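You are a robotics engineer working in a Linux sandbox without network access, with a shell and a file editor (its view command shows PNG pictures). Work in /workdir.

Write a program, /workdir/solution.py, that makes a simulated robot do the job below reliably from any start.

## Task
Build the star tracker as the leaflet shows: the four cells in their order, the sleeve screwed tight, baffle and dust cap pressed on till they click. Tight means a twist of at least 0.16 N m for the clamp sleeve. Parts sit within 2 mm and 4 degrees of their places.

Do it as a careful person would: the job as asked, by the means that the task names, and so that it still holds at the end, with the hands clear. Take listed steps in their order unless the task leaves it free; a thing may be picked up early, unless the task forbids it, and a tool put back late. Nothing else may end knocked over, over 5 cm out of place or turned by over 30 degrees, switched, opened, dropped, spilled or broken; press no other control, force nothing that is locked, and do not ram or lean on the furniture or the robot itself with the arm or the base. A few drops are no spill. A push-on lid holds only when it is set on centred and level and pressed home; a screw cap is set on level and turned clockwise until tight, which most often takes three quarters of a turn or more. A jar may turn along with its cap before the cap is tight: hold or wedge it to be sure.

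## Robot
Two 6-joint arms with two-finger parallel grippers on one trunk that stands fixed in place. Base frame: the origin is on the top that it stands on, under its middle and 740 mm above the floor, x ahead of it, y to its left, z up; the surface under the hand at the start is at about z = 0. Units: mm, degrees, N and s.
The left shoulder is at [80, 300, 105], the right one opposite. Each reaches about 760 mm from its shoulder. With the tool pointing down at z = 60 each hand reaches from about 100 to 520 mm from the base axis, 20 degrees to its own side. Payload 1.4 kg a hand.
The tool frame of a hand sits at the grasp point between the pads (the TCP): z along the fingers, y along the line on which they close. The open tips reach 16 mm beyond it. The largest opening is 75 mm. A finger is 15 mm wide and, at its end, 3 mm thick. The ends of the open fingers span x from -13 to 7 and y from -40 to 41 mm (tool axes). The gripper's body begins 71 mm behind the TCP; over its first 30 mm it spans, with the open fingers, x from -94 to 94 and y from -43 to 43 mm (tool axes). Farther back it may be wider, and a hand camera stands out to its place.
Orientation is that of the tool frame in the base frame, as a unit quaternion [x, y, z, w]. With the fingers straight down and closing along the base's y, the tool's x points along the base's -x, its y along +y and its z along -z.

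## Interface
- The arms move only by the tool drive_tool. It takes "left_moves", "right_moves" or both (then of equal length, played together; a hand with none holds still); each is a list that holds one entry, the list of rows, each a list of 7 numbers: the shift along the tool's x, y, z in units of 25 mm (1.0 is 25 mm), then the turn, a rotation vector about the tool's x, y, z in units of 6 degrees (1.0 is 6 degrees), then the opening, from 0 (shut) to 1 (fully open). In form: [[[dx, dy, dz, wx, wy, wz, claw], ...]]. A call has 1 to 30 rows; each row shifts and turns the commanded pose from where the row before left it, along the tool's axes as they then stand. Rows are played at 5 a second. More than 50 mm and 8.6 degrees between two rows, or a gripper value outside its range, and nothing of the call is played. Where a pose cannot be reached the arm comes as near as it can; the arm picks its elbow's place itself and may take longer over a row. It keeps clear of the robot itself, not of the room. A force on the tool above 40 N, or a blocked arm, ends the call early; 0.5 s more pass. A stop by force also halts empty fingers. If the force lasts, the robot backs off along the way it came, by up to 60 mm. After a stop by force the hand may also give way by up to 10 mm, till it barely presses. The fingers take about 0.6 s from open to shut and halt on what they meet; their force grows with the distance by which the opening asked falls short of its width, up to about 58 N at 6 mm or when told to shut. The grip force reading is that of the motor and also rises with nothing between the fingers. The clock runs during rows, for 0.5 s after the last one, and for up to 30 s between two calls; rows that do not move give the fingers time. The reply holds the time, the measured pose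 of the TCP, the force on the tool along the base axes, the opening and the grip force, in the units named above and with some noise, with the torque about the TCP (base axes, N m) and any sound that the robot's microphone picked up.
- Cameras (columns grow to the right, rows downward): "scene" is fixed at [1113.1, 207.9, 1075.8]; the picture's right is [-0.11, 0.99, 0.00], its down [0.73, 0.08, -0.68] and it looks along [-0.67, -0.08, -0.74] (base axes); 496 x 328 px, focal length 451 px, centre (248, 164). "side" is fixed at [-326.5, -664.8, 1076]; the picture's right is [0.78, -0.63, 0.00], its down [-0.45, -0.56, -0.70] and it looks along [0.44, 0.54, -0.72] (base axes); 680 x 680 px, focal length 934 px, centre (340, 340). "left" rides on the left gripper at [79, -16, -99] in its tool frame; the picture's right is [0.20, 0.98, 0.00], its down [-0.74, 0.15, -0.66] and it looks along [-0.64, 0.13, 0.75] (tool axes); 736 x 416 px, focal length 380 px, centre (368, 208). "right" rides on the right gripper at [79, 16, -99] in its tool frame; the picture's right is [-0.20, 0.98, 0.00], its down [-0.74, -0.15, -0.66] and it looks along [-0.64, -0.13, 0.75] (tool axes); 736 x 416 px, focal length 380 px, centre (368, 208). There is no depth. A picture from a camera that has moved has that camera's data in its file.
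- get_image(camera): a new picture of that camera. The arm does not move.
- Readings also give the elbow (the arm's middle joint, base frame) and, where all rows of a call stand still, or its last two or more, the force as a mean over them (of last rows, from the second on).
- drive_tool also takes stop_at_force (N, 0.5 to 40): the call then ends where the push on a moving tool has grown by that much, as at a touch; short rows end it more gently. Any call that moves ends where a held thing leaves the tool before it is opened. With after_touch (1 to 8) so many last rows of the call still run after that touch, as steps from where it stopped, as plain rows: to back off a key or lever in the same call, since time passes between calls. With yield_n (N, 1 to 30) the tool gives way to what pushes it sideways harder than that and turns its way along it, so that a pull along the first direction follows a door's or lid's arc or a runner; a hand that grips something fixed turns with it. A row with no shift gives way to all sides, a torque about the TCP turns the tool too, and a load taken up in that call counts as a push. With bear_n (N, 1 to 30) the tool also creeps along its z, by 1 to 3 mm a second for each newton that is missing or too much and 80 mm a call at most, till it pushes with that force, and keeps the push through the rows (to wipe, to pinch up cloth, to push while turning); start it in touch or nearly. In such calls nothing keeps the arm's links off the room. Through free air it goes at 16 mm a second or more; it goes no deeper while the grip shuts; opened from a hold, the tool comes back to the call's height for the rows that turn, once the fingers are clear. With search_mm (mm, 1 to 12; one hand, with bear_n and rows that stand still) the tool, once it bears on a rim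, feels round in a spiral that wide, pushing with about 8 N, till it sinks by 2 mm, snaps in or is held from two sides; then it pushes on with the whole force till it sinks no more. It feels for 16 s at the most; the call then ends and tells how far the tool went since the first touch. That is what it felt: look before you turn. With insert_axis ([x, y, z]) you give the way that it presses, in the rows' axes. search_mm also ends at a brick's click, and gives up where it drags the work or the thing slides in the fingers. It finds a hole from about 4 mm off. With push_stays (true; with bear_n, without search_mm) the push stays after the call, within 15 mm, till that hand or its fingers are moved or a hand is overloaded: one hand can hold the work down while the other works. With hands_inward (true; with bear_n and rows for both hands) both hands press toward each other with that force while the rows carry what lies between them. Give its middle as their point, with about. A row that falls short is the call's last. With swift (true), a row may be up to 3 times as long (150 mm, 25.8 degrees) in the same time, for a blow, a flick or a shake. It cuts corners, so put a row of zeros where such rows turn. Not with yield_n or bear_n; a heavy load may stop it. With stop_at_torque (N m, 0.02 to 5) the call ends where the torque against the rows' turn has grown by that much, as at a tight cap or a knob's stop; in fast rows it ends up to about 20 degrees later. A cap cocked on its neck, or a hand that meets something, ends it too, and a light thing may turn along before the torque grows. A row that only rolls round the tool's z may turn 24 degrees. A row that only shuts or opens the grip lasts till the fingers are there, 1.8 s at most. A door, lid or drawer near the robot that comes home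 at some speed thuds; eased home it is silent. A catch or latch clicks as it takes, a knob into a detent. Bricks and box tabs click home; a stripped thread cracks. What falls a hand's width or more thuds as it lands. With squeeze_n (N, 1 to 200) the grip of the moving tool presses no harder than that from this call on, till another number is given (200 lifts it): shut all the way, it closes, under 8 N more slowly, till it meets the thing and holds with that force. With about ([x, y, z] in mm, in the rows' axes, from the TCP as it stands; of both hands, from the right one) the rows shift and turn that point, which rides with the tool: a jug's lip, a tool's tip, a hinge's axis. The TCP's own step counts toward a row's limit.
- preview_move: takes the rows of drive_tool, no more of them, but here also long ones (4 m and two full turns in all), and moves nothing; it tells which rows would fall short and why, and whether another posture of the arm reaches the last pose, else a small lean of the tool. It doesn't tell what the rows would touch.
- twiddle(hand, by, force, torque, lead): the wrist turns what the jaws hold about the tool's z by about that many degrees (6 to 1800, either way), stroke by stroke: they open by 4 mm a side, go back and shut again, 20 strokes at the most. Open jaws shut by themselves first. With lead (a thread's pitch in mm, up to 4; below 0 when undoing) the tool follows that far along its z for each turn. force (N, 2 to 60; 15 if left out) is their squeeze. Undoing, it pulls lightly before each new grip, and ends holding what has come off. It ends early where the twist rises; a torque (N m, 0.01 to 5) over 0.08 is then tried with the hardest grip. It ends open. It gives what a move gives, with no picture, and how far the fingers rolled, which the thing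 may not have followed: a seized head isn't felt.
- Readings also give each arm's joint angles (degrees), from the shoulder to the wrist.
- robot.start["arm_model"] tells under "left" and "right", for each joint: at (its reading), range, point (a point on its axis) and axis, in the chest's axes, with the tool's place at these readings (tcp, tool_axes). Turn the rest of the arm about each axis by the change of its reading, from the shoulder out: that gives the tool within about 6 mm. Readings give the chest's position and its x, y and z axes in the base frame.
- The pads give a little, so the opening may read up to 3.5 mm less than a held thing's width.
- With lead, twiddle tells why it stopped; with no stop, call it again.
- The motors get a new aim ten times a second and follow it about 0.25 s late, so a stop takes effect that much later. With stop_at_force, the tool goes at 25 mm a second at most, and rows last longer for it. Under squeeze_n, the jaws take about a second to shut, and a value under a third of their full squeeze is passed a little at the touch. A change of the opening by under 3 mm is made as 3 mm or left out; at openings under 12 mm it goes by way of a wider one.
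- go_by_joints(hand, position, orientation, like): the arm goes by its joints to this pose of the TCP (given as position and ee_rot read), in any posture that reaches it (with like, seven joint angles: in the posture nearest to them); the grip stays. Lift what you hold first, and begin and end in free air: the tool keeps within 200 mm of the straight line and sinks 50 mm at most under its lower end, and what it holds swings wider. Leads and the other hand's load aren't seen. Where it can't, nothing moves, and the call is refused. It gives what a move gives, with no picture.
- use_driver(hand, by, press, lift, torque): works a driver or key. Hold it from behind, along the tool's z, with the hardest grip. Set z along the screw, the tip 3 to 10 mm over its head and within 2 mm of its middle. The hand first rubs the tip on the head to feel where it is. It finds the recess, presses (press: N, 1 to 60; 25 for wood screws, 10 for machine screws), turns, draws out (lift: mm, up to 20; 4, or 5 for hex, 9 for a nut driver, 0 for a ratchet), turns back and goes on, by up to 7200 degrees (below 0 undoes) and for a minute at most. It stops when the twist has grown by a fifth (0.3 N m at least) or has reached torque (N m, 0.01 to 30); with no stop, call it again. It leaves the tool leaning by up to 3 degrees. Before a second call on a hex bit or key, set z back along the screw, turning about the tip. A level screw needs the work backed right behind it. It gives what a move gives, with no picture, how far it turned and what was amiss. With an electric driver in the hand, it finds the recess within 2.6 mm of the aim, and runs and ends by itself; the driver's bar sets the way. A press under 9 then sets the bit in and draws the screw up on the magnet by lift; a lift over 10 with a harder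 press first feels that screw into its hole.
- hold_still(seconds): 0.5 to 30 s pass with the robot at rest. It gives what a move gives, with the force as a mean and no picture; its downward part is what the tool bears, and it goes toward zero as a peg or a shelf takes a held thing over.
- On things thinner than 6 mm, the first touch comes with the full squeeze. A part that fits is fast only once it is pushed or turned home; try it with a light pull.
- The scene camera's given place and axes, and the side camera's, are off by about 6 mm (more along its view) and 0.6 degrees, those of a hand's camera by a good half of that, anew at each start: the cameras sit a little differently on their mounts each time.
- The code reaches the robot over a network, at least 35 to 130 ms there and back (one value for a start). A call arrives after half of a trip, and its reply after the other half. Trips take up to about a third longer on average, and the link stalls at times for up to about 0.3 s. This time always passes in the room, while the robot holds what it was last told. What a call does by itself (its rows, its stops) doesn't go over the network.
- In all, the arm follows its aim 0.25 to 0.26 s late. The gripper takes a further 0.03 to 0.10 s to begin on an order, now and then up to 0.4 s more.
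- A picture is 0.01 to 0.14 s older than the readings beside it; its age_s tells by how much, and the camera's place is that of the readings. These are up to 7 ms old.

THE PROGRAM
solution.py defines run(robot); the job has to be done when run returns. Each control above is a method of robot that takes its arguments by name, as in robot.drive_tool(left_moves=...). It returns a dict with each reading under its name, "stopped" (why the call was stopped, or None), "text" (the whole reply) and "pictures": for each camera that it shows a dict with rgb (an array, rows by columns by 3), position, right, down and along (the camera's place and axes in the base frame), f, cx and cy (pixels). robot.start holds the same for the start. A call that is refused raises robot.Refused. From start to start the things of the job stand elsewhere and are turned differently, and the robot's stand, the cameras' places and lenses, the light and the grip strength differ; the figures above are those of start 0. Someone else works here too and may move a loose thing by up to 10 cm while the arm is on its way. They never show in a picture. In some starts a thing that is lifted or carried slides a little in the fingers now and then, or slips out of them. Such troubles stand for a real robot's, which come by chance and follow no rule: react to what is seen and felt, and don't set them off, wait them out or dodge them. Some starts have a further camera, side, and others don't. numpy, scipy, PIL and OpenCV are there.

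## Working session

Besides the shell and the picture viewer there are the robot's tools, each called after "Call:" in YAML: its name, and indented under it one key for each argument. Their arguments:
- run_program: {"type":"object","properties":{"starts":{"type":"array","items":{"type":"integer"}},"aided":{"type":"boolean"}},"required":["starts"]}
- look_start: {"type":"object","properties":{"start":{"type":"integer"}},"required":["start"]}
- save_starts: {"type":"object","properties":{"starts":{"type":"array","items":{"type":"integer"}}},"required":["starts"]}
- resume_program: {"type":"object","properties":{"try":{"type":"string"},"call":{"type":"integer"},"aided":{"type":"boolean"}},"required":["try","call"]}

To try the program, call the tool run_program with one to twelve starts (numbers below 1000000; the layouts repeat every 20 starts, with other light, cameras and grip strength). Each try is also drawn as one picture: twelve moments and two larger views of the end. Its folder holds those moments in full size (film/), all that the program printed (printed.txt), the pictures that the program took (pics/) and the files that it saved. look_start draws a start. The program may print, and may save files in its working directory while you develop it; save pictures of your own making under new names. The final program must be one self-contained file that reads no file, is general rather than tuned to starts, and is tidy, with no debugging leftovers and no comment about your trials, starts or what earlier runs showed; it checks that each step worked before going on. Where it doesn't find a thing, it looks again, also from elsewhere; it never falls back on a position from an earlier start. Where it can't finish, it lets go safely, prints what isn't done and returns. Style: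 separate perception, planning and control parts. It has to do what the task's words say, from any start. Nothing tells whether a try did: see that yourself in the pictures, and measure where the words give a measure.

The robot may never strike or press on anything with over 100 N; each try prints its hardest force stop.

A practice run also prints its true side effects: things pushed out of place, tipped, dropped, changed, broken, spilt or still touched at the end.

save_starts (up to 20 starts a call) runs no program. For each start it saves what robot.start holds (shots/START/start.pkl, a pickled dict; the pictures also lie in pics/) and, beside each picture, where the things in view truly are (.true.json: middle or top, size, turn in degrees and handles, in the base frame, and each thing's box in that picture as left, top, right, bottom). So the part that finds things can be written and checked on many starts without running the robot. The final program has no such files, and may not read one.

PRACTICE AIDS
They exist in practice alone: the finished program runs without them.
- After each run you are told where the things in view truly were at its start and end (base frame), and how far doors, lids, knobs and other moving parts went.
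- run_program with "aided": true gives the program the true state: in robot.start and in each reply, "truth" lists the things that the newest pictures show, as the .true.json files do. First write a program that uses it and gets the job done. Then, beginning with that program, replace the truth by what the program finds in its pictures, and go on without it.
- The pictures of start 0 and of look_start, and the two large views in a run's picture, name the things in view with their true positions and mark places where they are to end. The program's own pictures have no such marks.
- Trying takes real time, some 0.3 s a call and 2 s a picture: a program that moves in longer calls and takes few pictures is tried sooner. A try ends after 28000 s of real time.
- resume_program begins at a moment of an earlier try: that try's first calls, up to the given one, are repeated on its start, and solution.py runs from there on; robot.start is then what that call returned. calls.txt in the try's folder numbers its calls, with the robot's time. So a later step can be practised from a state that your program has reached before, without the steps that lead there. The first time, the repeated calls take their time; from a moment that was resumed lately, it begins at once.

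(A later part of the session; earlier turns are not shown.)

```bash
cd /workdir; cat src/p3_scene.py
```

```text
from p2_view import *  # build: drop


class Calibration:
    """A Kalman filter over the arms' errors and the jig's place.

    For each arm it holds six joint offsets, a small step of the hand and one of the foot (which does not turn);
    then x, y and turn of the jig.
    """

    ARM = {"left": slice(0, 17), "right": slice(17, 34)}
    JIG = slice(34, 37)
    SCATTER = np.r_[0.7, 0.7, 0.7, 2.2, 2, 2.2, 0.8, 0.8, 0.8, 0.4, 0.4, 0.4, 7, 4, 3, 0.4, 0.4]

    def __init__(self, kinematics, hands):
        self.kinematics, self.hands = kinematics, hands
        usual = np.r_[np.zeros(16), -0.8]
        self.state = np.r_[usual, usual, 0, 0, 0]
        self.covariance = np.diag(np.r_[self.SCATTER, self.SCATTER, 40, 40, 15] ** 2)

    def offsets(self, side, q):
        """What the joints' readings lack; the arm sags the more the farther it reaches."""
        leans = np.cumsum(q[..., 1:4], -1) + [0, self.kinematics[side].fore_bend, 0]
        upper, fore, hand = np.moveaxis(np.sin(np.radians(leans)), -1, 0)
        sag = np.stack([0 * hand, 0.3 * upper + 2.2 * fore - 1.8, 0 * hand, 0.7 * hand, 0 * hand, 0 * hand], -1)
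        return self.state[self.ARM[side]][:6] + sag

    def hand_step(self, side):
        return from_twist(self.state[self.ARM[side]][6:12])

    def foot_step(self, side):
        foot = pose(p=self.kinematics[side].foot)
        return foot @ from_twist(np.r_[self.state[self.ARM[side]][12:], 0]) @ inv(foot)

    def foot(self, side):
        return apply(self.foot_step(side), self.kinematics[side].foot)

    def chain(self, side, q):
        """The true places of the arm's joints, and the tool's true pose."""
        places, T = self.kinematics[side].chain(q + self.offsets(side, q))
        step = self.foot_step(side)
        return [apply(step, place) for place in places], step @ T @ self.hand_step(side)

    def tool(self, side, q):
        return self.chain(side, q)[1]

    def joints(self, side, T):
        q = self.kinematics[side].inverse(inv(self.foot_step(side)) @ T @ inv(self.hand_step(side)))
        return q - self.offsets(side, q - self.offsets(side, q))

    def camera(self, side, q):
        return self.tool(side, q) @ self.hands[side].mount

    def jig(self):
        x, y, yaw = self.state[self.JIG]
        return pose(turn(2, yaw), (x, y, 0))

    def effect(self, side, q, point, of_jig):
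        """How errors of the state displace a thing at this point, as the hand's camera sees it."""
        tool, A = self.tool(side, q), np.zeros((6, len(self.state)))
        at_tool = np.c_[self.kinematics[side].jacobian(q), np.kron(np.eye(2), tool[:3, :3])]
        A[:, self.ARM[side]] = -np.c_[carried(point - tool[:3, 3]) @ at_tool, carried(point - self.foot(side))[:, :5]]
        A[[0, 1, 5], self.JIG] = np.eye(3) * of_jig
        return A

    def doubt(self, side, q, point, of_jig=False):
        """Covariance of that displacement."""
        A, lever = self.effect(side, q, point, of_jig), carried(point - self.camera(side, q)[:3, 3])
        return A @ self.covariance @ A.T + lever @ spread([0.55] * 3 + [0.13] * 3) @ lever.T

    def learn(self, side, q, match, of_jig=False):
        gain = self.covariance @ self.effect(side, q, match.expected[:3, 3], of_jig).T @ match.prior
        self.state += gain @ offset(match.pose, match.expected)
        self.covariance -= gain @ (inv(match.prior) - inv(match.prior + match.information / 2)) @ gain.T

    def reopen(self, side):
        """Doubts all that was learnt of this arm."""
        self.covariance[self.ARM[side], self.ARM[side]] += np.diag(self.SCATTER ** 2)

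    def drift(self, side):
        """The offsets change a little with posture and load."""
        joints = np.arange(len(self.state))[self.ARM[side]][:6]
        self.covariance[joints, joints] += 0.03 ** 2


class Sighting:
    """Where a camera saw a thing; the place follows later corrections of that camera."""

    def __init__(self, calibration, side, q, T, on_table=False):
        self.calibration, self.side, self.q, self.on_table = calibration, side, q, on_table
        self.relative = inv(calibration.camera(side, q)) @ T

    @property
    def pose(self):
        return self.calibration.camera(self.side, self.q) @ self.relative


class Glance:
    """A picture from a hand's camera, with the joints' readings of that moment."""

    def __init__(self, calibration, side, picture, q, gap):
        self.calibration, self.side, self.q = calibration, side, q
        self.view = View(picture, calibration.camera(side, q))
        hand = calibration.hands[side]
        self.view.hide([apply(self.tool, solid) for solid in hand.solids(gap)], hand.white)

    @property
    def tool(self):
        return self.calibration.tool(self.side, self.q)

    def refresh(self):
        self.view.camera = self.calibration.camera(self.side, self.q)

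    def match(self, shape, guesses, reach, own, others, of_jig=False):
        """The best fit from these guesses; `own(T)` tells how far the thing may be from a guess."""
        doubt = self.calibration.doubt(self.side, self.q, guesses[0][:3, 3], of_jig)
        reach = min(45.0, reach + 2.5 * np.sqrt(np.linalg.eigvalsh(doubt[:3, :3])[-1]))
        slid = sorted(((*self.view.slide(shape, T, reach, others), T) for T in guesses), key=lambda s: -s[1])
        starts = [(start, T) for start, score, T in slid[:4] if score > 0.25]
        starts += [(T, T) for T in guesses if len(guesses) == 1 and reach < 8]
        matches = [self.view.fit(shape, start, T, own(T) + self.calibration.doubt(self.side, self.q, T[:3, 3], of_jig),
                                 others) for start, T in starts]
        if not matches:
            return None
        best = self.view.polish(max(matches, key=lambda m: m.merit), shape, others)
        best.rests = own is on_table
        return best

    def keep(self, match, learn, of_jig=False):
        sighting = Sighting(self.calibration, self.side, self.q, match.pose, match.rests)
        if learn and match.surprise < 5:
            self.calibration.learn(self.side, self.q, match, of_jig)
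            self.refresh()
        return sighting


def fixed(T):
    """How the jig may differ from the pose T."""
    return spread([0.1] * 6)


def on_table(T):
    """The same for a part that rests on the table."""
    return spread([25, 25, 0.2, 0.2, 0.2, 0.2 if abs(T[2, 2]) > 0.9 else 12])


def on_seat(T):
    """The same for a part that rests in its seat."""
    return spread([0.7, 0.7, 2, 1.5, 1.5, 0.1])


def anyhow(T):
    """The same for a part that may lean on something."""
    return spread([20, 20, 5, 0, 0, 0]) + spread([0, 0, 0, 10, 10, 0.1], T[:3, :3])


def believable(match, in_sight=0.45, quality=0.45):
    return (match is not None and match.in_sight > in_sight and match.colour_share > 0.75
            and match.quality > quality)


def clarity(match):
    """By how many edge points a match is better than a chance one."""
    return match.points * (match.edge_share * match.colour_share - 0.48) if match else -np.inf


def likelier(plain, odd):
    """Of two matches the plain one, unless the odd one is clearly better."""
    return plain if believable(plain) and (not believable(odd) or plain.merit > odd.merit - 0.08) else odd


class Scene:
    """What is known of the table: jig, leaflet, the loose parts, those in a hand and those built in."""

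    def __init__(self, calibration):
        self.calibration = calibration
        self.jig = None
        self.leaflet = None
        self.loose = {}
        self.last_place = {}
        self.lead = dict.fromkeys(PARTS, 0)
        self.handled = set()
        self.held = {}
        self.taken_as = self.slid_to = None
        self.built = []

    def stack(self):
        shape = JIG
        for part in self.built:
            shape = shape.topped(part.shape, part.seat)
        return shape

    def place(self, part):
        """A loose part's pose; one that rests on the table is set exactly on it."""
        sighting = self.loose[part]
        return part.settled(sighting.pose) if sighting.on_table else sighting.pose

    def missing(self):
        known = [*self.loose, *self.built, *(part for part, _ in self.held.values())]
        return [part for part in PARTS if part not in known]

    def over_stack(self, point):
        return norm((point - self.calibration.jig()[:3, 3])[:2]) < 25 and point[2] > 45

    def seat(self, part):
        return self.jig.pose @ pose(p=(0, 0, part.seat + part.proud / 2))

    def sits(self, part, proud):
        """Whether a loose part was seen to sit square on the stack, at most that much above its seat."""
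        if part not in self.loose:
            return False
        T = inv(self.jig.pose) @ self.loose[part].pose
        if self.over_stack(self.loose[part].pose[:3, 3]): print("   sits", part.name, part.centre(T) - part.shape.middle - [0, 0, part.seat], round(angle_between(T[:3, 2], UP), 1))  # debug
        miss = part.centre(T) - part.shape.middle - UP * part.seat
        return norm(miss[:2]) < 3.5 and -7 < miss[2] < proud + 2.2 and angle_between(T[:3, 2], UP) < 4.5

    def whereabouts(self, part):
        return part.centre(self.loose[part].pose) if part in self.loose else self.last_place.get(part)

    def neighbours(self, part):
        """The loose parts close to this one, the nearest first."""
        gaps = {other: norm(self.whereabouts(other) - self.whereabouts(part)) for other in self.loose}
        return sorted((other for other in gaps if 0 < gaps[other] < 110), key=gaps.get)

    def lose(self, part):
        self.last_place[part] = part.centre(self.loose.pop(part).pose)

    def pick_up(self, side, part, tool):
        """The fingers centre the part and set its axis square to the line on which they close."""
        T = inv(tool) @ self.loose.pop(part).pose
        R = upright_turn(T[:3, 2], T[:3, 2] * [1, 0, 1]) @ T[:3, :3]
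        self.taken_as = self.slid_to = pose(R, part.centre(T) * [1, 0, 1] - R @ part.shape.middle)
        self.held[side] = part, self.taken_as
        self.handled.add(part)

    def holder(self, part):
        return next((side for side, (held, _) in self.held.items() if held is part), None)

    def slide(self, side):
        """How far the pads have slid over the held part since it was taken."""
        return norm(apply(inv(self.held[side][1]), Hand.PAD) - apply(inv(self.taken_as), Hand.PAD))

    def put_down(self, side, q):
        part, grip = self.held.pop(side)
        self.loose[part] = Sighting(self.calibration, side, q, self.calibration.tool(side, q) @ grip)

    def drop(self, side, q):
        part, _ = self.held.pop(side)
        self.last_place[part] = self.calibration.tool(side, q)[:3, 3] * [1, 1, 0] + 15 * UP

    def build_in(self, part):
        self.loose.pop(part, None)
        self.built.append(part)

    def around(self, glance, but=None):
        """The things near the picture that may hide others."""
        things = [(part.shape, self.place(part)) for part in self.loose if part is not but] + [(MAST, np.eye(4))]
        if self.jig and but is not JIG:
            things.append((self.stack(), self.calibration.jig()))
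        part, grip = self.held.get(glance.side, (but, None))
        if part is not but:
            things.append((part.shape, glance.tool @ grip))
        return [(shape, T) for shape, T in things if glance.view.shows(apply(T, shape.middle), shape.span)]

    def vacant(self, part, point):
        """Whether a missing part may be here; what seems to lie behind the leaflet's edge is printed on it."""
        if self.leaflet is not None:
            behind, across, _ = apply(inv(self.leaflet), point)
            if behind > 0 and abs(across) < LEAFLET_WIDTH / 2 + behind:
                return False
        taken = [(other.centre(self.place(other)), 28) for other in self.loose] + [(np.zeros(3), 70)]
        taken += [(self.calibration.foot(side), 70) for side in self.calibration.ARM]
        taken += [(self.calibration.jig()[:3, 3], 62)] * (part not in self.handled)
        return (0 < point[0] < 560 and abs(point[1]) < 600
                and all(norm((point - place)[:2]) > room for place, room in taken))

    def find_jig(self, glances):
        best = 0.5
        for glance in glances:
            for point in glance.view.patches(GOLD, 35, 4):
                guesses = [pose(turn(2, yaw), point * [1, 1, 0]) for yaw in (-20, -10, 0, 10, 20)]
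                match = glance.match(JIG, guesses, 20, lambda T: spread([30, 30, 0.1, 0.1, 0.1, 10]), [])
                if believable(match, 0.6) and match.quality * match.in_sight ** 0.5 > best:
                    best, first = match.quality * match.in_sight ** 0.5, glance
                    self.calibration.state[Calibration.JIG] = *match.pose[:2, 3], bearing(match.pose[:3, 0])
        return best > 0.5 and self.see_jig(first)

    def match_jig(self, glance, reach=0):
        T, shape = self.calibration.jig(), self.stack()
        glance.refresh()
        if any(glance.view.shows(apply(T, k * shape.middle), 20) for k in (0.5, 1, 2)):
            return glance.match(shape, [T], reach, fixed, self.around(glance, JIG), True)

    def see_jig(self, glance):
        """Corrects the calibration by the jig; a clear sight of it overrules what was learnt before."""
        match = self.match_jig(glance)
        if match and match.points > 80 and (clarity(match) < 0 or match.surprise > 4.5):
            wide = self.match_jig(glance, 18)
            print("   jig?", match, wide)  # debug
            if clarity(wide) > 25 and wide.surprise > 4.5:
                self.calibration.reopen(glance.side)
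                match = self.match_jig(glance)
        if match: print("   jig", match)  # debug
        if not believable(match, 0.0, 0.3) or match.edge_share < 0.33 + 10 / match.points or match.surprise > 6:
            return False
        self.jig = glance.keep(match, match.edge_share > 0.5, True)
        return True

    def see_loose(self, glance, part):
        """Looks for a known part where it was, and forgets it if that place is in sight and empty."""
        T, view, others = self.place(part), glance.view, self.around(glance, part)
        distance = norm(part.centre(T) - view.camera[:3, 3])
        if not view.shows(part.centre(T)) or distance > 420:
            return False
        points, _, whole = view.usable_outline(part.shape, T, others)
        if len(points) < 0.55 * len(view.outline(part.shape, T)[0]):
            return False
        if self.over_stack(T[:3, 3]):
            match = glance.match(part.shape, [self.seat(part)], 3, on_seat, others)
        else:
            match = glance.match(part.shape, [part.settled(T)], 8, on_table, others)
        if not self.loose[part].on_table or not believable(match):
            match = likelier(match, glance.match(part.shape, [T], 8, anyhow, others))
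            print("   loose", part.name, match, match and match.rests)  # debug
        if believable(match):
            match = self.right_way_round(glance, part, match, others)
            self.loose[part] = glance.keep(match, match.rests)
        elif distance < 330:
            print("   lost", part.name, match)  # debug
            self.lose(part)
        return believable(match)

    def right_way_round(self, glance, part, match, others):
        """A lying part looks much the same end for end; the pictures vote until one way has a clear lead."""
        if abs(match.pose[2, 2]) > 0.5 or self.lead[part] > 0.8:
            return match
        turned = part.resting(part.centre(match.pose) * [1, 1, 0], 90, bearing(-match.pose[:3, 2]))
        rival = glance.match(part.shape, [turned], 10, on_table, others)
        self.lead[part] += match.merit - (rival.merit if rival else 0)
        print("   ends", part.name, match, rival, round(self.lead[part], 2))  # debug
        if self.lead[part] < 0:
            match, self.lead[part] = rival, -self.lead[part]
        return match

    def doubtful(self, part):
        """Whether the part is missing, or lies so that its ends have not been told apart."""
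        return part not in self.loose or abs(self.loose[part].pose[2, 2]) < 0.5 and self.lead[part] < 0.2

    def see_held(self, glance):
        """Finds how the part sits in the fingers, where it may have slid."""
        part, grip = self.held[glance.side]
        view, tool, others = glance.view, glance.tool, self.around(glance, part)

        def fitted(start, expected, sigmas):
            lever = carried(tool[:3, :3] @ (expected[:3, 3] - Hand.PAD))
            covariance = lever @ spread(sigmas, tool[:3, :3]) @ lever.T
            return view.polish(view.fit(part.shape, start, tool @ expected, covariance, others), part.shape, others)

        match = fitted(tool @ grip, self.slid_to, [1.5, 0.7, 1.5, 1, 1.5, 1])
        print("   held", match)  # debug
        if match.quality < 0.5 or match.surprise > 3.5:
            guesses = tool @ pose(turn(1, [0, -12, 12, -25, 25]), Hand.PAD) @ shifted(grip, -Hand.PAD)
            starts = [view.slide(part.shape, T, 14, others)[0] for T in guesses]
            slid = max((fitted(T, inv(tool) @ T, [5, 1, 5, 2, 8, 2]) for T in starts), key=lambda m: m.quality)
            print("   slid?", slid)  # debug
            if slid.quality > match.quality + 0.05:
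                match, self.slid_to = slid, inv(tool) @ slid.pose
        if believable(match, 0.3):
            self.held[glance.side] = part, inv(tool) @ match.pose
        return believable(match, 0.3)

    def search(self, glance, part):
        """The best match for a part anywhere in the picture; once handled, it may have fallen in any way."""
        others, matches, handled = self.around(glance), [], part in self.handled
        if handled and glance.view.shows(part.centre(self.seat(part))):
            seated = glance.match(part.shape, [self.seat(part)], 3, on_seat, others)
            if believable(seated):
                return seated
        lying = [(90, heading) for heading in range(0, 360, 20)]
        ways = [(0, 0), (180, 0)] + lying if handled else lying if part is SLEEVE else [(0, 0)]
        for point in glance.view.patches(*part.clue):
            if not self.vacant(part, point):
                continue
            guesses = [part.resting(point * [1, 1, 0], *way) for way in ways]
            match = glance.match(part.shape, guesses, 25 if len(ways) > 1 else 15, on_table, others)
            if handled:
                match = likelier(match, glance.match(part.shape, guesses, 25, anyhow, others))
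            if (believable(match) and match.coverage() > (0.5 if handled else 0.2)
                    and self.vacant(part, part.centre(match.pose))):
                matches.append(match)
        return max(matches, key=Match.coverage, default=None)

    def find_missing(self, glances):
        for glance in glances:
            glance.refresh()
        found = []
        for part in self.missing():
            for glance in glances:
                if match := self.search(glance, part):
                    found.append((match, glance, part))
                    if match.quality > 0.68 and match.in_sight > 0.85:
                        break
        for match, glance, part in sorted(found, key=lambda f: -f[0].quality * min(1, f[0].in_sight / 0.85)):
            if part not in self.loose and self.vacant(part, part.centre(match.pose)):
                self.lead[part] = 0
                match = self.right_way_round(glance, part, match, self.around(glance))
                self.loose[part] = glance.keep(match, False)
                print("   found", part.name, to_twist(match.pose), match)  # debug

    def find_leaflet(self, glances):
        """Tries places of the board until its print matches the pictures."""
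        across, slope, colours = np.array(LEAFLET_PRINT).T
        spots = np.c_[0 * across, across, slope] @ turn(1, LEAFLET_LEAN).T
        x, y, yaw = (v.ravel() for v in np.meshgrid(np.arange(380, 680, 7), np.arange(-420, 421, 7),
                                                    np.arange(-24, 25, 4)))
        boards, score = pose(turn(2, yaw), np.c_[x, y, 0 * x]), 0
        points = np.einsum("nij,kj->nki", boards[:, :3, :3], spots) + boards[:, None, :3, 3]
        for glance in glances:
            glance.refresh()
            kinds = glance.view.at(glance.view.kinds, glance.view.project(points))
            score += np.where(kinds & colours, np.where(colours < BLACK, 1.0, 0.2), -0.5 * (kinds > 0)).sum(1)
        if score.max() > 6:
            self.leaflet = boards[score.argmax()]

    def take_in(self, glance):
        """Brings all up to date with a picture, and returns the things that it shows."""
        seen = [self.held[glance.side][0]] if glance.side in self.held and self.see_held(glance) else []
        seen += [JIG] * self.see_jig(glance)
        seen += [part for part in list(self.loose) if self.see_loose(glance, part)]
        missing = self.missing()
        self.find_missing([glance])
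        return seen + [part for part in missing if part in self.loose]

    def take_in_all(self, glances):
        if self.jig or self.find_jig(glances):
            for glance in sorted(glances, key=lambda glance: -clarity(self.match_jig(glance, 10))):
                self.see_jig(glance)
            self.find_missing(glances)
            for glance in glances:
                glance.refresh()
                for part in list(self.loose):
                    self.see_loose(glance, part)
            self.find_missing(glances)
            self.find_leaflet(glances)
```

```bash
cd /workdir; cat src/p4_plan.py
```

```text
from p3_scene import *  # build: drop


# ======================================================================================
# Planning
# ======================================================================================

OPEN = 75.0
OTHER = {"left": "right", "right": "left"}
STAND_OFF, LIFT, HOVER = 60.0, 45.0, 22.0

# Postures of the left arm: the hand's bearing, distance and height from its foot, its heading and tilt.
DRAWN_IN, PARK = (0, 210, 160, 0, 10), (35, 200, 160, 35, 8)
SURVEY = [(40, 200, 155, -55, 3), (15, 180, 155, 15, 6), (-30, 180, 155, -30, 6), (-70, 180, 155, -70, 6),
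          (-40, 270, 190, -60, 22)]
FURTHER_LOOKS = [(-60, 250, 150, -120, 10), (-70, 310, 150, -70, 5), (-40, 260, 150, 20, 5),
                 (-5, 260, 150, 60, 5), (0, 200, 150, 65, 20), (15, 220, 150, 90, 20)]

# Balls that cover a finger (x, distance outward from its pad, z, radius) and the rest of the hand.
FINGER_BALLS = np.array([(6, 1, 15, 1), (-6, 1, 14, 1), (4, 3, -12, 4), (-27, 2, -12, 3), (-50, 2, -36, 3),
                         (0, 9, -35, 8), (-25, 8, -38, 8), (-5, 13, -58, 12), (-35, 13, -58, 12),
                         (-70, 8, -55, 9), (-86, 12, -62, 10)], float)
TIPS = [0, 1, len(FINGER_BALLS), len(FINGER_BALLS) + 1]
HAND_BALLS = np.array([(-15, -27, -85, 18), (-15, 0, -85, 18), (-15, 27, -85, 18), (-73, -25, -85, 20),
                       (-73, 25, -85, 20), (-44, -25, -88, 20), (-44, 25, -88, 20), (-44, 0, -120, 38),
                       (-44, 0, -166, 40), (15, 5, -115, 14), (48, 10, -115, 14), (83, 17, -105, 26)], float)


def backed(T, distance):
    return T @ pose(p=(0, 0, -distance))


def spins(step=15):
    return pose(turn(2, np.arange(0, 360, step)))


def carry_along(G, part, old, new):
    """The tool pose G, taken along with a round part from its old pose to the new one."""
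    R = upright_turn(old[:3, 2], new[:3, 2])
    return pose(R, part.centre(new) - R @ part.centre(old)) @ G


def grasps(part):
    """Tool poses in the part's frame that close across its axis, at various angles to it."""
    poses = []
    for foot, hold, least, most in part.bands:
        depth = min(hold - foot, 16)
        contact = np.array([1.3 - 0.47 * depth, 0, 15.5 - depth])
        for angle in np.arange(-175, 176, 7):
            if least <= abs(angle) <= most:
                G = tool_pose((0, 0, hold), 0, angle) @ pose(p=-contact)
                tips = apply(G, np.array([Hand.TIP, Hand.TIP_BACK]))[:, 2]
                rise = max(0, foot - tips.min()) if abs(angle) < 115 else min(0, part.height - 5 - tips.max())
                poses.append(shifted(G, UP * rise))
    return np.array(poses)


def tilt_of(G):
    return np.degrees(np.arctan2(-G[..., 2, 0], -G[..., 2, 2]))


# Which arm takes which part at what tool pose; `relay` is a pose on the table at which to set it down again.
Fetch = namedtuple("Fetch", "part side pose opening relay")


class Room:
    """The obstacles for one arm; `leeway` is how far the fingertips may edge in beside one."""

    def __init__(self, scene, other_arm, but=None, on_stack=False):
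        self.balls, self.leeway = other_arm, 0
        self.cylinders = [(np.eye(4), *tube[1:4]) for tube in MAST.tubes]
        feet = [pose(p=scene.calibration.foot(side)) for side in OTHER]
        self.cylinders += [(foot, 48, 0, 100) for foot in feet]
        self.cylinders += [(scene.place(part), part.radius, 0, part.height)
                           for part in scene.loose if part is not but]
        self.cylinders += [(pose(p=place * [1, 1, 0]), part.radius, 0, part.height)
                           for part, place in scene.last_place.items() if part in scene.missing()]
        self.boxes = [(foot, (-42, -112, 0), (42, 112, 62)) for foot in feet]
        if not scene.jig:
            self.boxes.append((np.eye(4), (0, -600, 0), (600, 600, 65)))
        else:
            jig = scene.calibration.jig()
            self.boxes += [(jig, *box[:2]) for box in JIG.boxes[:4]]
            if not on_stack:
                self.cylinders.append((jig, 33 if SLEEVE in scene.built else 28, 0, 2 * scene.stack().middle[2] + 3))
        if scene.leaflet is not None:
            half = LEAFLET_WIDTH / 2 + 10
            self.boxes.append((scene.leaflet @ pose(turn(1, LEAFLET_LEAN)), (-5, -half, 0), (150, half, LEAFLET_SLOPE)))
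        else:
            self.boxes.append((pose(turn(1, LEAFLET_LEAN), (490, 0, 0)), (0, -500, 0), (150, 500, LEAFLET_SLOPE)))

    def distance(self, points):
        flat = points.reshape(-1, 3)
        nearest = (cdist(flat, self.balls[:, :3]) - self.balls[:, 3]).min(1)
        for T, radius, foot, top in self.cylinders:
            x, y, z = T[:3, :3].T @ (flat - T[:3, 3]).T
            out, beyond = np.hypot(x, y) - radius, np.maximum(foot - z, z - top)
            nearest = np.minimum(nearest, np.where((out > 0) & (beyond > 0), np.hypot(out, beyond),
                                                   np.maximum(out, beyond)))
        for T, low, high in self.boxes:
            local = T[:3, :3].T @ (flat - T[:3, 3]).T
            beyond = np.maximum(np.c_[list(low)] - local, local - np.c_[list(high)])
            nearest = np.minimum(nearest, norm(np.maximum(beyond, 0), axis=0) + np.minimum(beyond.max(0), 0))
        return nearest.reshape(points.shape[:-1])


class Planner:
    """Chooses arms, grasps and routes. It counts on the idle arm being parked.

    It shuns the postures in `blocked`, and its choices are the more varied the greater `whim` is.
    """

    def __init__(self, scene, blocked):
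        self.scene, self.calibration, self.blocked = scene, scene.calibration, blocked
        self.random = np.random.default_rng(0)
        self.whim = 0.0

    def posture(self, side, view):
        azimuth, distance, height, heading, tilt = view
        arm, mirror = self.calibration.kinematics[side], 1 if side == "left" else -1
        return arm.inverse(tool_pose(arm.foot + turn(2, mirror * azimuth) @ (distance, 0, height),
                                     mirror * heading, tilt))

    def body(self, side, q, gap=OPEN, load=None):
        """Centres and radii of balls over the arm, those of hand and load first, and how many these are."""
        fingers = FINGER_BALLS + [0, gap / 2, 0, 0]
        balls = [fingers, fingers * [1, -1, 1, 1], HAND_BALLS * [1, self.calibration.hands[side].near, 1, 1]]
        if load:
            part, grip = load
            rims = [turn(2, a) @ (part.radius, 0, z) for a in range(0, 360, 45) for z in (2, part.height - 2)]
            balls.append(np.c_[apply(grip, np.array(rims)), np.full(len(rims), 2)])
        balls = np.vstack(balls)
        (shoulder, elbow, pitch, yaw), T = self.calibration.chain(side, q)
        motor = yaw + 55 * (turn(2, q[..., 0]) @ turn(1, q[..., 1:4].sum(-1) - 90))[..., 2]
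        arm = [motor, pitch, (2 * pitch + elbow) / 3, (pitch + 2 * elbow) / 3, elbow]
        hand = balls[:, :3] @ np.swapaxes(T[..., :3, :3], -1, -2) + T[..., None, :3, 3]
        upper = [(2 * elbow + shoulder) / 3, (elbow + 2 * shoulder) / 3, shoulder]
        return (np.concatenate([hand, np.stack(arm + upper, -2)], -2),
                np.r_[balls[:, 3], 35, 40, 40, 40, 50, 42, 42, 55], len(balls))

    def room(self, side, but=None, on_stack=False):
        centres, radii, _ = self.body(OTHER[side], self.posture(OTHER[side], PARK))
        return Room(self.scene, np.c_[centres, radii + 20 * (radii > 39)][radii > 8], but, on_stack)

    def clearance(self, side, q, room, gap=OPEN, load=None):
        """Room left around the arm, and between each ball and the table."""
        centres, radii, hand = self.body(side, q, gap, load)
        own = norm(centres[..., :hand, None, :] - centres[..., None, -3:, :], axis=-1) - radii[-3:]
        free = room.distance(centres[..., :-3, :]) - radii[:-3] + room.leeway / 2
        free[..., TIPS] += room.leeway / 2
        return (np.minimum(free.min(-1), (own.min(-1) - radii[:hand]).min(-1)),
                centres[..., :-3, 2] - radii[:-3])

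    def strain(self, side, poses, room, gap=OPEN):
        """How awkward each series of tool poses is; infinite where it can't be done."""
        q = self.calibration.joints(side, poses)
        margin = self.calibration.kinematics[side].margin(q).min(-1)
        cost = np.full(margin.shape, np.inf)
        fit = (margin > 4) & (poses[..., 2, 3].min(-1) > 0)
        if fit.any():
            q = q[fit]
            free, height = self.clearance(side, q, room, gap)
            free, low = free.min(-1), height.min((-1, -2))
            height[..., TIPS] += 14
            height = height.min((-1, -2))
            cost[fit] = (np.maximum(16 - margin[fit], 0) ** 2 / 15 + np.maximum(24 - free, 0) ** 2 / 15
                         + np.maximum(18 - height, 0) ** 2 / 15 + np.abs(q[:, 0, 4:]) @ (0.03, 0.015)
                         + np.maximum(35 - q[..., 2].min(-1), 0) / 8
                         + np.where((free > 3) & (low > 3), 0, np.inf) + self.whim * self.random.random(len(q)))
            for blocked in self.blocked[side]:
                cost[fit] += 40 * np.exp(-(norm(q - blocked, axis=-1).min(-1) / 35) ** 2)
        return cost

    @staticmethod
    def least(cost, G):
        """For each grasp, the least cost over its spins, and the tool pose that has it."""
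        best = np.arange(len(cost)), cost.argmin(1)
        return cost[best], G[best]

    def at_rest(self, side, T, grips, room, gap=OPEN):
        """Taking up or setting down a part at T with each of these grasps."""
        level = pose(turn(2, bearing(T[:3, 2])) @ turn(1, angle_between(T[:3, 2], UP)), T[:3, 3])
        G = level @ spins() @ grips[:, None]
        slope = np.degrees(np.arcsin(np.abs(G[..., 2, 1]).clip(0, 1)))
        cost, sensible = np.full(slope.shape, np.inf), (slope < 20) & (G[..., 2, 2] < -0.4)
        series = G[sensible]
        series = np.stack([series, backed(series, STAND_OFF / 2), backed(series, STAND_OFF),
                           shifted(series, UP * LIFT)], 1)
        cost[sensible] = self.strain(side, series, room, gap) + 0.3 * slope[sensible]
        return self.least(cost, G)

    def at_seat(self, side, part, grips):
        """Setting a part on the stack with each of these grasps; the camera is to see the stack under it."""
        G = shifted(self.calibration.jig(), UP * part.seat) @ spins() @ grips[:, None]
        series = np.stack([G, shifted(G, UP * (part.rim - part.seat + HOVER)), backed(G, STAND_OFF)], 2)
        cameras = grips @ self.calibration.hands[side].mount
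        toward = cameras[:, :3, 3] * [1, 1, 0]
        under = 22 * toward / norm(toward, axis=1, keepdims=True) - 28 * UP - cameras[:, :3, 3]
        _, down, along = np.einsum("nij,ni->jn", cameras[:, :3, :3], under)
        cost = (np.maximum(0.15 * (10 - tilt_of(grips)), 0.04 * (tilt_of(grips) - 10))
                + 150 * np.maximum(-down / along - 0.54, 0))
        return self.least(self.strain(side, series, self.room(side, part, True)) + cost[:, None], G)

    def free_spots(self, part, lying):
        """Poses in which the part could be set down, clear of all else: upright, or also on its side."""
        x, y = (v.ravel() for v in np.meshgrid(np.arange(170, 420, 35), np.arange(-380, 381, 40)))
        spots = np.c_[x, y, 0 * x]
        spots = spots[self.room("left", part).distance(spots + 7 * UP) > part.height / 2 + 55]
        spots = spots[self.random.permutation(len(spots))[:25]]
        ways = [(0, 0)] + [(90, heading) for heading in range(0, 360, 30) if lying]
        return [part.resting(spot, *way) for spot in spots for way in ways]

    def taking(self, side, part, grips, leeway):
        """Costs, tool poses and openings for each grasp; where room is short, it opens less or grips higher."""
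        T, narrow = self.scene.place(part), min(OPEN, 2 * part.radius + 12)
        room = self.room(side, part, self.scene.over_stack(part.centre(T)))
        room.leeway = leeway
        options = [(*self.at_rest(side, T, shifted(grips, UP * higher), room, gap), gap, extra)
                   for gap, higher, extra in ((OPEN, 0, 0), (narrow, 0, 4), (OPEN, 3.5, 4), (narrow, 3.5, 8))]
        costs = np.array([cost + extra for cost, _, _, extra in options])
        return costs.min(0), [(options[k][1][i], options[k][2]) for i, k in enumerate(costs.argmin(0))]

    def way_to_take(self, part, leeway, aside):
        """A Fetch or None; it has a relay if the part is to be put aside, or gets a much better grasp by one."""
        grips = grasps(part)
        ways = {side: self.taking(side, part, grips, leeway) for side in OTHER}
        take = {side: ways[side][0] for side in OTHER}
        seat = {side: self.at_seat(side, part, grips)[0] for side in OTHER}

        def cheapest(first, second):
            return min(((first[side] + second[side]).min(), side, (first[side] + second[side]).argmin())
                       for side in OTHER)

        best, relay = (np.inf, None, None) if aside else cheapest(take, seat), None
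        print("fetch", part.name, best, leeway)  # debug
        if best[0] > min(map(min, take.values())) + min(map(min, seat.values())) + 22:
            rooms = {side: self.room(side, part) for side in OTHER}
            for T in self.free_spots(part, self.scene.place(part)[2, 2] < 0.5):
                there = {side: self.at_rest(side, T, grips, rooms[side])[0] for side in OTHER}
                cost, side, index = cheapest(take, there)
                cost += cheapest(there, seat)[0] + 18
                if cost < best[0]:
                    best, relay = (cost, side, index), T
            print("   relay", best, relay is not None and to_twist(relay))  # debug
        cost, side, index = best
        if np.isfinite(cost): print("   angle", round(tilt_of(grips[index])), ways[side][1][index][1], self.calibration.joints(side, ways[side][1][index][0]))  # debug
        return Fetch(part, side, *ways[side][1][index], relay) if np.isfinite(cost) else None

    def fetch(self, part):
        """How to take a loose part or, if it is hemmed in, the one that is in the way; None if neither works."""
        for leeway in (0, 12):
            for thing in [part, *self.scene.neighbours(part)]:
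                if fetch := self.way_to_take(thing, leeway, thing is not part):
                    return fetch

    def seat(self, side, part, grip):
        """The tool pose that seats a held part, or None."""
        cost, G = self.at_seat(side, part, inv(grip)[None])
        return G[0] if np.isfinite(cost[0]) else None

    def set_down(self, side, part, grip, wish=None):
        """The tool pose that sets a held part on the table, as wished if that can be done."""
        room = self.room(side, part)
        for spots in ([wish] * (wish is not None), self.free_spots(part, part is SLEEVE), self.free_spots(part, True)):
            options = [self.at_rest(side, T, inv(grip)[None], room) for T in spots]
            cost, G = min(options, key=lambda option: option[0][0], default=([np.inf], None))
            if np.isfinite(cost[0]):
                return G[0]
        raise Trouble(f"no place to set the {part.name} down")

    def best_of(self, poses, costs, rooms):
        """The arm and the index of the least awkward series of poses."""
        cost, side, index = min((cost.min(), side, cost.argmin()) for side in OTHER
                                for cost in [self.strain(side, poses, rooms[side]) + costs(side)])
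        print("best_of", side, cost, self.calibration.joints(side, poses[index, 0]))  # debug
        if not np.isfinite(cost):
            raise Trouble("no arm gets there")
        return side, index

    def on_axis(self, part, sweep):
        """The arm and the grasp, in the part's frame, for work on the top part; it may turn `sweep` either way."""
        grips = grasps(part)
        grips = (spins(10)[:, None] @ grips[np.abs(tilt_of(grips) - 27) < 22]).reshape(-1, 4, 4)
        T = shifted(self.calibration.jig(), UP * part.seat)
        G = T @ pose(turn(2, np.array([sweep, 0, -sweep]))) @ grips[:, None]
        series = np.concatenate([G, backed(G, STAND_OFF)[:, ::2]], 1)

        def costs(side):
            away = T[:3, 3] - self.calibration.kinematics[side].foot
            askew = (bearing(-G[:, 1, :3, 0]) - bearing(away) + 180) % 360 - 180
            return 0.1 * (tilt_of(grips) - grips[:, 2, 3]) + 0.05 * np.abs(askew) + 0.01 * norm(away[:2])

        side, index = self.best_of(series, costs, {side: self.room(side, part, True) for side in OTHER})
        return side, grips[index]

    def lookout(self, point, avoid):
        """An arm and a tool pose whose camera looks at the point from a heading unlike those to avoid."""
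        heading, tilt = (v.ravel() for v in np.meshgrid(np.arange(-180, 180, 15), (-5, 5, 15, 25, 40)))
        poses = tool_pose(point, heading, tilt) @ pose(p=(50, 0, -105))
        alike = sum(np.maximum(60 - np.abs((heading - h + 180) % 360 - 180), 0) for h in avoid)

        def costs(side):
            return alike + 0.2 * np.abs(tilt) + 0.02 * norm(point - self.calibration.foot(side))

        side, index = self.best_of(poses[:, None], costs, {side: self.room(side) for side in OTHER})
        return side, poses[index], heading[index]

    def hemmed_in(self, side, q):
        return self.clearance(side, q, self.room(side))[0] < 14 or self.calibration.tool(side, q)[2, 3] < 45

    def route(self, side, start, goal, gap, load):
        """Joint waypoints between the two that keep a margin from all things, or as much as the ends allow."""
        room, arm = self.room(side), self.calibration.kinematics[side]
        reach = np.array([5.0, 5.0, 4.5, 3.0, 3.0, 1.5])

        def free(q):
            around, height = self.clearance(side, q, room, gap, load)
            return np.minimum(around, height.min(-1))

        def length(vias):
            return norm(np.diff([start, *vias, goal], axis=0) * reach, axis=1).sum()

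        def slack(vias):
            ends = [start, *vias, goal]
            q = np.vstack([np.linspace(a, b, 2 + int(norm((b - a) * reach) / 15)) for a, b in zip(ends, ends[1:])])
            gone = np.r_[0, np.cumsum(norm(np.diff(q, axis=0) * reach, axis=1))]
            there = free(q)
            need = np.minimum(np.minimum(there[0] + 0.15 * gone, there[-1] + 0.15 * (gone[-1] - gone)) - 3, 25)
            return (there - need).min()

        def via(share, scatter):
            raised = self.random.uniform(0, 2) * scatter * np.array([0, -1, -0.3, 0.3, 0, 0])
            q = start + share * (goal - start) + raised + self.random.normal(0, scatter / 2, 6)
            return q.clip(arm.LIMITS[:, 0] + 6, arm.LIMITS[:, 1] - 6)

        best = slack([]), []
        for scatter in (8, 16, 30):
            if best[0] >= 0:
                break
            options = [[via(self.random.random(), scatter)] for _ in range(40)]
            options += [[via(self.random.uniform(0, 0.3), scatter), via(self.random.uniform(0.7, 1), scatter)]
                        for _ in range(120)]
            for vias in sorted(options, key=length):
                best = max(best, (slack(vias), vias), key=lambda option: option[0])
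                if best[0] >= 0:
                    break
        if best[1] or best[0] < 0: print("route", side, round(best[0], 1), len(best[1]), round(length(best[1])), round(length([])))  # debug
        if best[0] < -8:
            raise Trouble("no free way")
        return best[1]
```

```bash
cd /workdir; cat src/p5_control.py; cat dev/sabotage.py dev/sab.sh dev/rp.py
```

```text
from p4_plan import *  # build: drop


# ======================================================================================
# Control
# ======================================================================================

class Link:
    """The robot, with its latest readings and the number of catches that it has heard take and not pop out again."""

    def __init__(self, robot):
        self.robot, self.readings, self.clicks = robot, robot.start, 0

    def call(self, control, **arguments):
        try:
            reply = getattr(self.robot, control)(**arguments)
        except self.robot.Refused as refusal:
            raise Trouble(str(refusal))
        if "left_position" in reply:
            self.readings = reply
        heard = str(reply.get("heard"))
        self.clicks += ("snap" in heard or "click" in heard) - ("pop" in heard)
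        return reply

    def tool(self, side):
        return pose(Rotation.from_quat(self.readings[side + "_ee_rot"]).as_matrix(), self.readings[side + "_position"])

    def mount(self, side):
        """The camera's nominal pose on the tool; to be asked before the first move."""
        picture = self.robot.start["pictures"][side]
        axes = Rotation.from_matrix(np.array([picture[k] for k in ("right", "down", "along")]).T)
        return inv(self.tool(side)) @ pose(axes.as_matrix(), picture["position"])


class Arm:
    """Moves one arm. Its joints stick: each stops short of its command by a lag that is learnt as it goes."""

    PLAY = np.array([0.12, 0.03, 0.03, 0.04, 0.12, 0.05])
    LAGS = {1: np.array([0.5, 1.0, 1.05, 1.4, 1.15, 0.9]), -1: -np.array([0.5, 1.35, 1.2, 1.4, 1.15, 0.75])}
    STIFFNESS = np.array([80, 80, 80, 10, 10, 10.0])

    def __init__(self, link, side, calibration):
        self.link, self.side, self.calibration = link, side, calibration
        self.kinematics = calibration.kinematics[side]
        self.command = self.came_from = self.motors
        self.opening = OPEN
        self.lags, self.ways = dict(self.LAGS), np.zeros(6)
        self.blocked = []

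    def reading(self, name):
        return self.link.readings[f"{self.side}_{name}"]

    @property
    def motors(self):
        """The joints' readings, made finer by the reading of the tool's pose."""
        mirror = 1 if self.side == "left" else -1
        q = (np.delete(self.reading("joint angles"), 2) - [0, 0, 0, 0, 90, 0]) * [-mirror, 1, 1, 1, mirror, -mirror]
        system = np.vstack([self.kinematics.jacobian(q), 1.5 * np.eye(6)])
        miss = offset(self.link.tool(self.side), self.kinematics.forward(q))
        return q + np.linalg.lstsq(system, np.r_[miss, np.zeros(6)], rcond=None)[0]

    @property
    def q(self):
        """The joints stay behind their motors by the play of the gears."""
        motors = self.motors
        return np.clip(self.came_from, motors - self.PLAY, motors + self.PLAY)

    @property
    def tool(self):
        return self.calibration.tool(self.side, self.q)

    @property
    def gap(self):
        return self.reading("finger_gap")

    def send(self, commands, **options):
        """Plays joint commands as rows."""
        commands = np.clip(commands, Kinematics.LIMITS[:, 0], Kinematics.LIMITS[:, 1])
        if np.isnan(commands).any():
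            raise Trouble("a pose is out of reach")
        rows, self.came_from = [], self.q
        for command in commands:
            for count in range(1, 200):
                poses = self.kinematics.forward(np.linspace(self.command, command, count + 1))
                steps = to_twist(inv(poses[:-1]) @ poses[1:])
                if norm(steps[:, :3], axis=1).max() < 40 and norm(steps[:, 3:], axis=1).max() < 8:
                    break
            rows += np.c_[steps[:, :3] / 25, steps[:, 3:] / 6, np.full(count, self.opening / OPEN)].tolist()
            self.command = command
        for first in range(0, len(rows), 30):
            reply = self.link.call("drive_tool", **{self.side + "_moves": [rows[first:first + 30]]}, **options)
            if reply["stopped"] or "out of reach" in reply["text"]:
                print("STOP", reply["stopped"], [l for l in reply["text"].split("\n") if "out of reach" in l])  # debug
                if not reply["stopped"]:
                    self.blocked.append(self.motors)
                self.take_over(reset=not reply["stopped"])
                raise Trouble(reply["stopped"] or "a pose is out of reach")

    def take_over(self, reset):
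        """Goes on from where the arm stands."""
        self.command, self.ways = self.motors, np.zeros(6)
        if reset:
            T = self.kinematics.forward(self.command)
            self.link.call("go_by_joints", hand=self.side, position=T[:3, 3].tolist(),
                           orientation=Rotation.from_matrix(T[:3, :3]).as_quat().tolist())

    def lag(self, ways, otherwise):
        return np.select([ways > 0, ways < 0], [self.lags[1], self.lags[-1]], otherwise)

    def note(self, before, ways, learn):
        self.ways, self.came_from = np.where(ways != 0, ways, self.ways), before
        q = self.q
        for way, usual in self.LAGS.items():
            seen = np.clip(self.command - q, usual - 1, usual + 1)
            moving = learn & (ways == way) & ((q - before) * way > 0.2)
            self.lags[way] = self.lags[way] + 0.6 * moving * (seen - self.lags[way])

    def follow(self, waypoints, free=True):
        """Goes through joint waypoints and comes to rest; `free` tells that it touches nothing."""
        if np.isnan(waypoints).any():
            raise Trouble("a pose is out of reach")
        at = before = self.q
        lag, ways, commands = self.command - at, np.zeros(6), []
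        for q in waypoints:
            moving = np.abs(q - at) > 0.2
            before = np.where(moving & (np.sign(q - at) != ways), at, before)
            ways, at = np.where(moving, np.sign(q - at), ways), np.where(moving, q, at)
            commands.append(at + self.lag(ways, lag))
        self.send(commands + commands[-1:] * 2)
        self.note(before, ways, free)

    def line(self, goal, step=10.0, free=True):
        self.follow(self.calibration.joints(self.side, between(self.tool, goal, step)), free)

    def line_within_reach(self, goal):
        """Goes along the line toward the goal as far as the joints allow."""
        waypoints = self.calibration.joints(self.side, between(self.tool, goal))
        reachable = np.cumprod(self.kinematics.margin(waypoints) > 0).sum()
        if reachable:
            self.follow(waypoints[:reachable])

    def nudge(self, step, free):
        before, ways = self.q, np.sign(step)
        lag = self.command - before
        turning = (ways != 0) & (ways != self.ways)
        self.send([self.command + step + 0.9 * turning * (self.lag(ways, lag) - lag)] * 3)
        self.note(before, ways, free)

    def trim(self, goal, point, tolerances, tries, free=True):
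        """Brings a point of the tool to where the goal pose has it, with as few joints as will do.

        tolerances: sideways, height, tilt and heading
        """
        weights = 1 / np.array(tolerances, float)[[0, 0, 1, 2, 2, 3]]
        for _ in range(tries):
            miss = offset(goal @ pose(p=point), self.tool @ pose(p=point)) * weights
            if max(norm(miss[:2]), abs(miss[2]), norm(miss[3:5]), abs(miss[5])) < 1:
                break
            J = weights[:, None] * (carried(self.tool[:3, :3] @ point) @ self.kinematics.jacobian(self.q))
            options = []
            for chosen in (np.arange(1, 64)[:, None] >> np.arange(6) & 1).astype(bool):
                step = np.zeros(6)
                step[chosen] = np.linalg.lstsq(J[:, chosen], miss, rcond=None)[0]
                scatter = np.where(np.sign(step) == self.ways, 0.08, 0.16) * chosen * norm(J, axis=0)
                options.append((norm(miss - J @ step) ** 2 + norm(scatter) ** 2, step))
            self.nudge(min(options, key=lambda option: option[0])[1], free)

    def open(self, opening=OPEN):
        if abs(self.opening - opening) > 1 or abs(self.gap - opening) > 3:
            self.opening = opening
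            self.send([self.command] * 3)

    def shut(self, squeeze):
        self.opening = 0.0
        self.send([self.command], squeeze_n=squeeze)
        self.send([self.command] * 2)

    def push_down(self, command, force):
        """Leans on what is under the hand, from the command that just touches it."""
        torques = self.kinematics.jacobian(self.q)[2] * -force * np.degrees(1e-3)
        self.send([command + np.degrees(torques / self.STIFFNESS)] * 3)
"""Practice only: the robot first puts parts into awkward poses, then the normal steps have to cope."""
import numpy as np
def arm_it(G,modes):
    B=G['Builder'];install=B.install;Trouble=G['Trouble'];turn,pose,apply,inv=G['turn'],G['pose'],G['apply'],G['inv']
    def move(b,part,spots):
        P=b.planner;old=P.free_spots;P.free_spots=lambda p,l:spots(old(p,False))
        try:
            b.find(part);P.at_seat=lambda s,p,g:(np.zeros(len(g)),None)
            try: f=P.way_to_take(part,0,True)
            finally: del P.at_seat
            if not f: raise Trouble('sabotage has no way')
            P.fetch=lambda p:f;P.free_spots=old;b.take(part)
        finally:
            P.free_spots=old;P.__dict__.pop('fetch',None)
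    def new(b,part):
        rng=b.__dict__.setdefault('rng',np.random.default_rng(int(abs(b.link.robot.start['left_position'][1])*10+abs(b.link.robot.start['right_position'][2])*1000)))
        S=b.scene;P=b.planner;mode=rng.choice(modes[part.name if part not in G['CELLS'] else 'cell']);print('SAB',part.name,mode)
        at=lambda ways:(lambda Ts:[part.resting(T[:3,3]*[1,1,0],*w) for T in Ts[:12] for w in ways])
        lying=at([(90,h) for h in range(0,360,45)])
        try:
            if mode=='drop':
                move_=P.way_to_take(part,0,False)._replace(relay=None);P.fetch=lambda p:move_
                try: b.take(part)
                finally: del P.fetch
                side=move_.side;arm=b.arms[side]
                arm.line_within_reach(arm.tool@pose(turn(1,rng.choice([-1,1])*rng.uniform(15,35))))
                arm.open();raise Trouble('dropped')
            if mode in('lying','flip'):
                if part is not G['SLEEVE']: move(b,part,lying)
                if mode=='flip': move(b,part,at([(180,0)]))
                S.handled.add(part)
                if part in S.loose:S.lose(part)
            if mode=='neighbour':
                N=G['BAFFLE'];b.find(part);T=S.place(part);c=part.centre(T)*[1,1,0];w=np.cross(T[:3,2],[0,0,1])
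                move(b,N,lambda Ts:[N.resting(c+s*w*61) for s in(-1,1)])
            if mode=='leaflet':
                move(b,part,lambda Ts:[part.resting(apply(S.leaflet,np.array([-d,y,0])),90,G['bearing'](S.leaflet[:3,0])+h) for y in range(-180,181,40) for h in(-90,90) for d in(42,)])
        except Trouble as e:
            print('SABTROUBLE',e);b.recover()
        print('SABDONE');install(b,part)
    B.install=new
cd /workdir; python3 dev/build.py
cat >> solution.py <<F
import sabotage;sabotage.arm_it(globals(),$1)
F
import sys,glob,pickle,time;sys.path[:0]=['/workdir/dev','/workdir/src']
from common import qof,gam,draw,PAL,KIN,M0,mont
from p6_task import *
np.set_printoptions(suppress=True,linewidth=200,precision=1)
BY={p.name:p for p in PARTS}
def load(run):
    d=glob.glob(f'/workdir/runs/{run}*')[0];log=pickle.load(open(d+'/log.pkl','rb'));out=[];last=None
    for i,(n,k,r) in enumerate(log):
        if 'left_position' in r:last=r
        if n=='get_image':
            s=k['camera'];out.append(dict(pic=r['pictures'][s],side=s,read=last,truth={t['name']:t for t in r.get('truth') or []},state=r['state'],i=i,q=qof(last,s),gap=last[s+'_finger_gap']))
    return out
def restore(p):
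    st=p['state'];H={s:Hand(M0[s]) for s in M0}
    for s in H:H[s].mount=st['mount'][s];H[s].white=st.get('white',{}).get(s,np.array([180.,172,166]))
    cal=Calibration(KIN,H);cal.state=st['x'].copy();cal.covariance=st['P'].copy();sc=Scene(cal);S=lambda T:Sighting(cal,p['side'],p['q'],T)
    sc.loose={BY[n]:S(T) for n,T in st['loose'].items()};sc.held={a:(BY[n],g) for a,(n,g) in st['held'].items()};sc.built=[BY[n] for n in st['built']];sc.handled={BY[n] for n in st['fallen']};[setattr(v,'on_table',p.name in st['rests'] if 'rests' in st else p not in sc.handled) for p,v in sc.loose.items()];sc.taken_as=sc.slid_to=st['taken'];sc.leaflet=st['leaflet']
    sc.jig=None if st['jig'] is None else S(st['jig']);return sc,Glance(cal,p['side'],p['pic'],p['q'],p['gap'])
def things(sc,g):
    th=[(p.shape,s.pose) for p,s in sc.loose.items()]+([(sc.stack(),sc.jig.pose)] if sc.jig else [])+[(p.shape,g.tool@G) for a,(p,G) in sc.held.items() if a==g.side]
    return [t for t in th if g.view.shows(apply(t[1],t[0].middle),t[0].span)]
def show(run,idx,z=1,crop=None,cols=2,redo=True):
    P=load(run);ims=[]
    for i in idx:
        sc,g=restore(P[i]);print('pic',i)
        if redo:sc.take_in(g)
        im=draw(g.view,things(sc,g),z)
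        ims.append(im if crop is None else im[crop[2]*z:crop[3]*z,crop[0]*z:crop[1]*z])
    mont(ims,cols,labels=list(idx))
if __name__=='__main__':
    a=sys.argv;show(a[1],eval(a[2]),int(a[3]) if len(a)>3 else 1,eval(a[4]) if len(a)>4 else None,int(a[5]) if len(a)>5 else 2)
```

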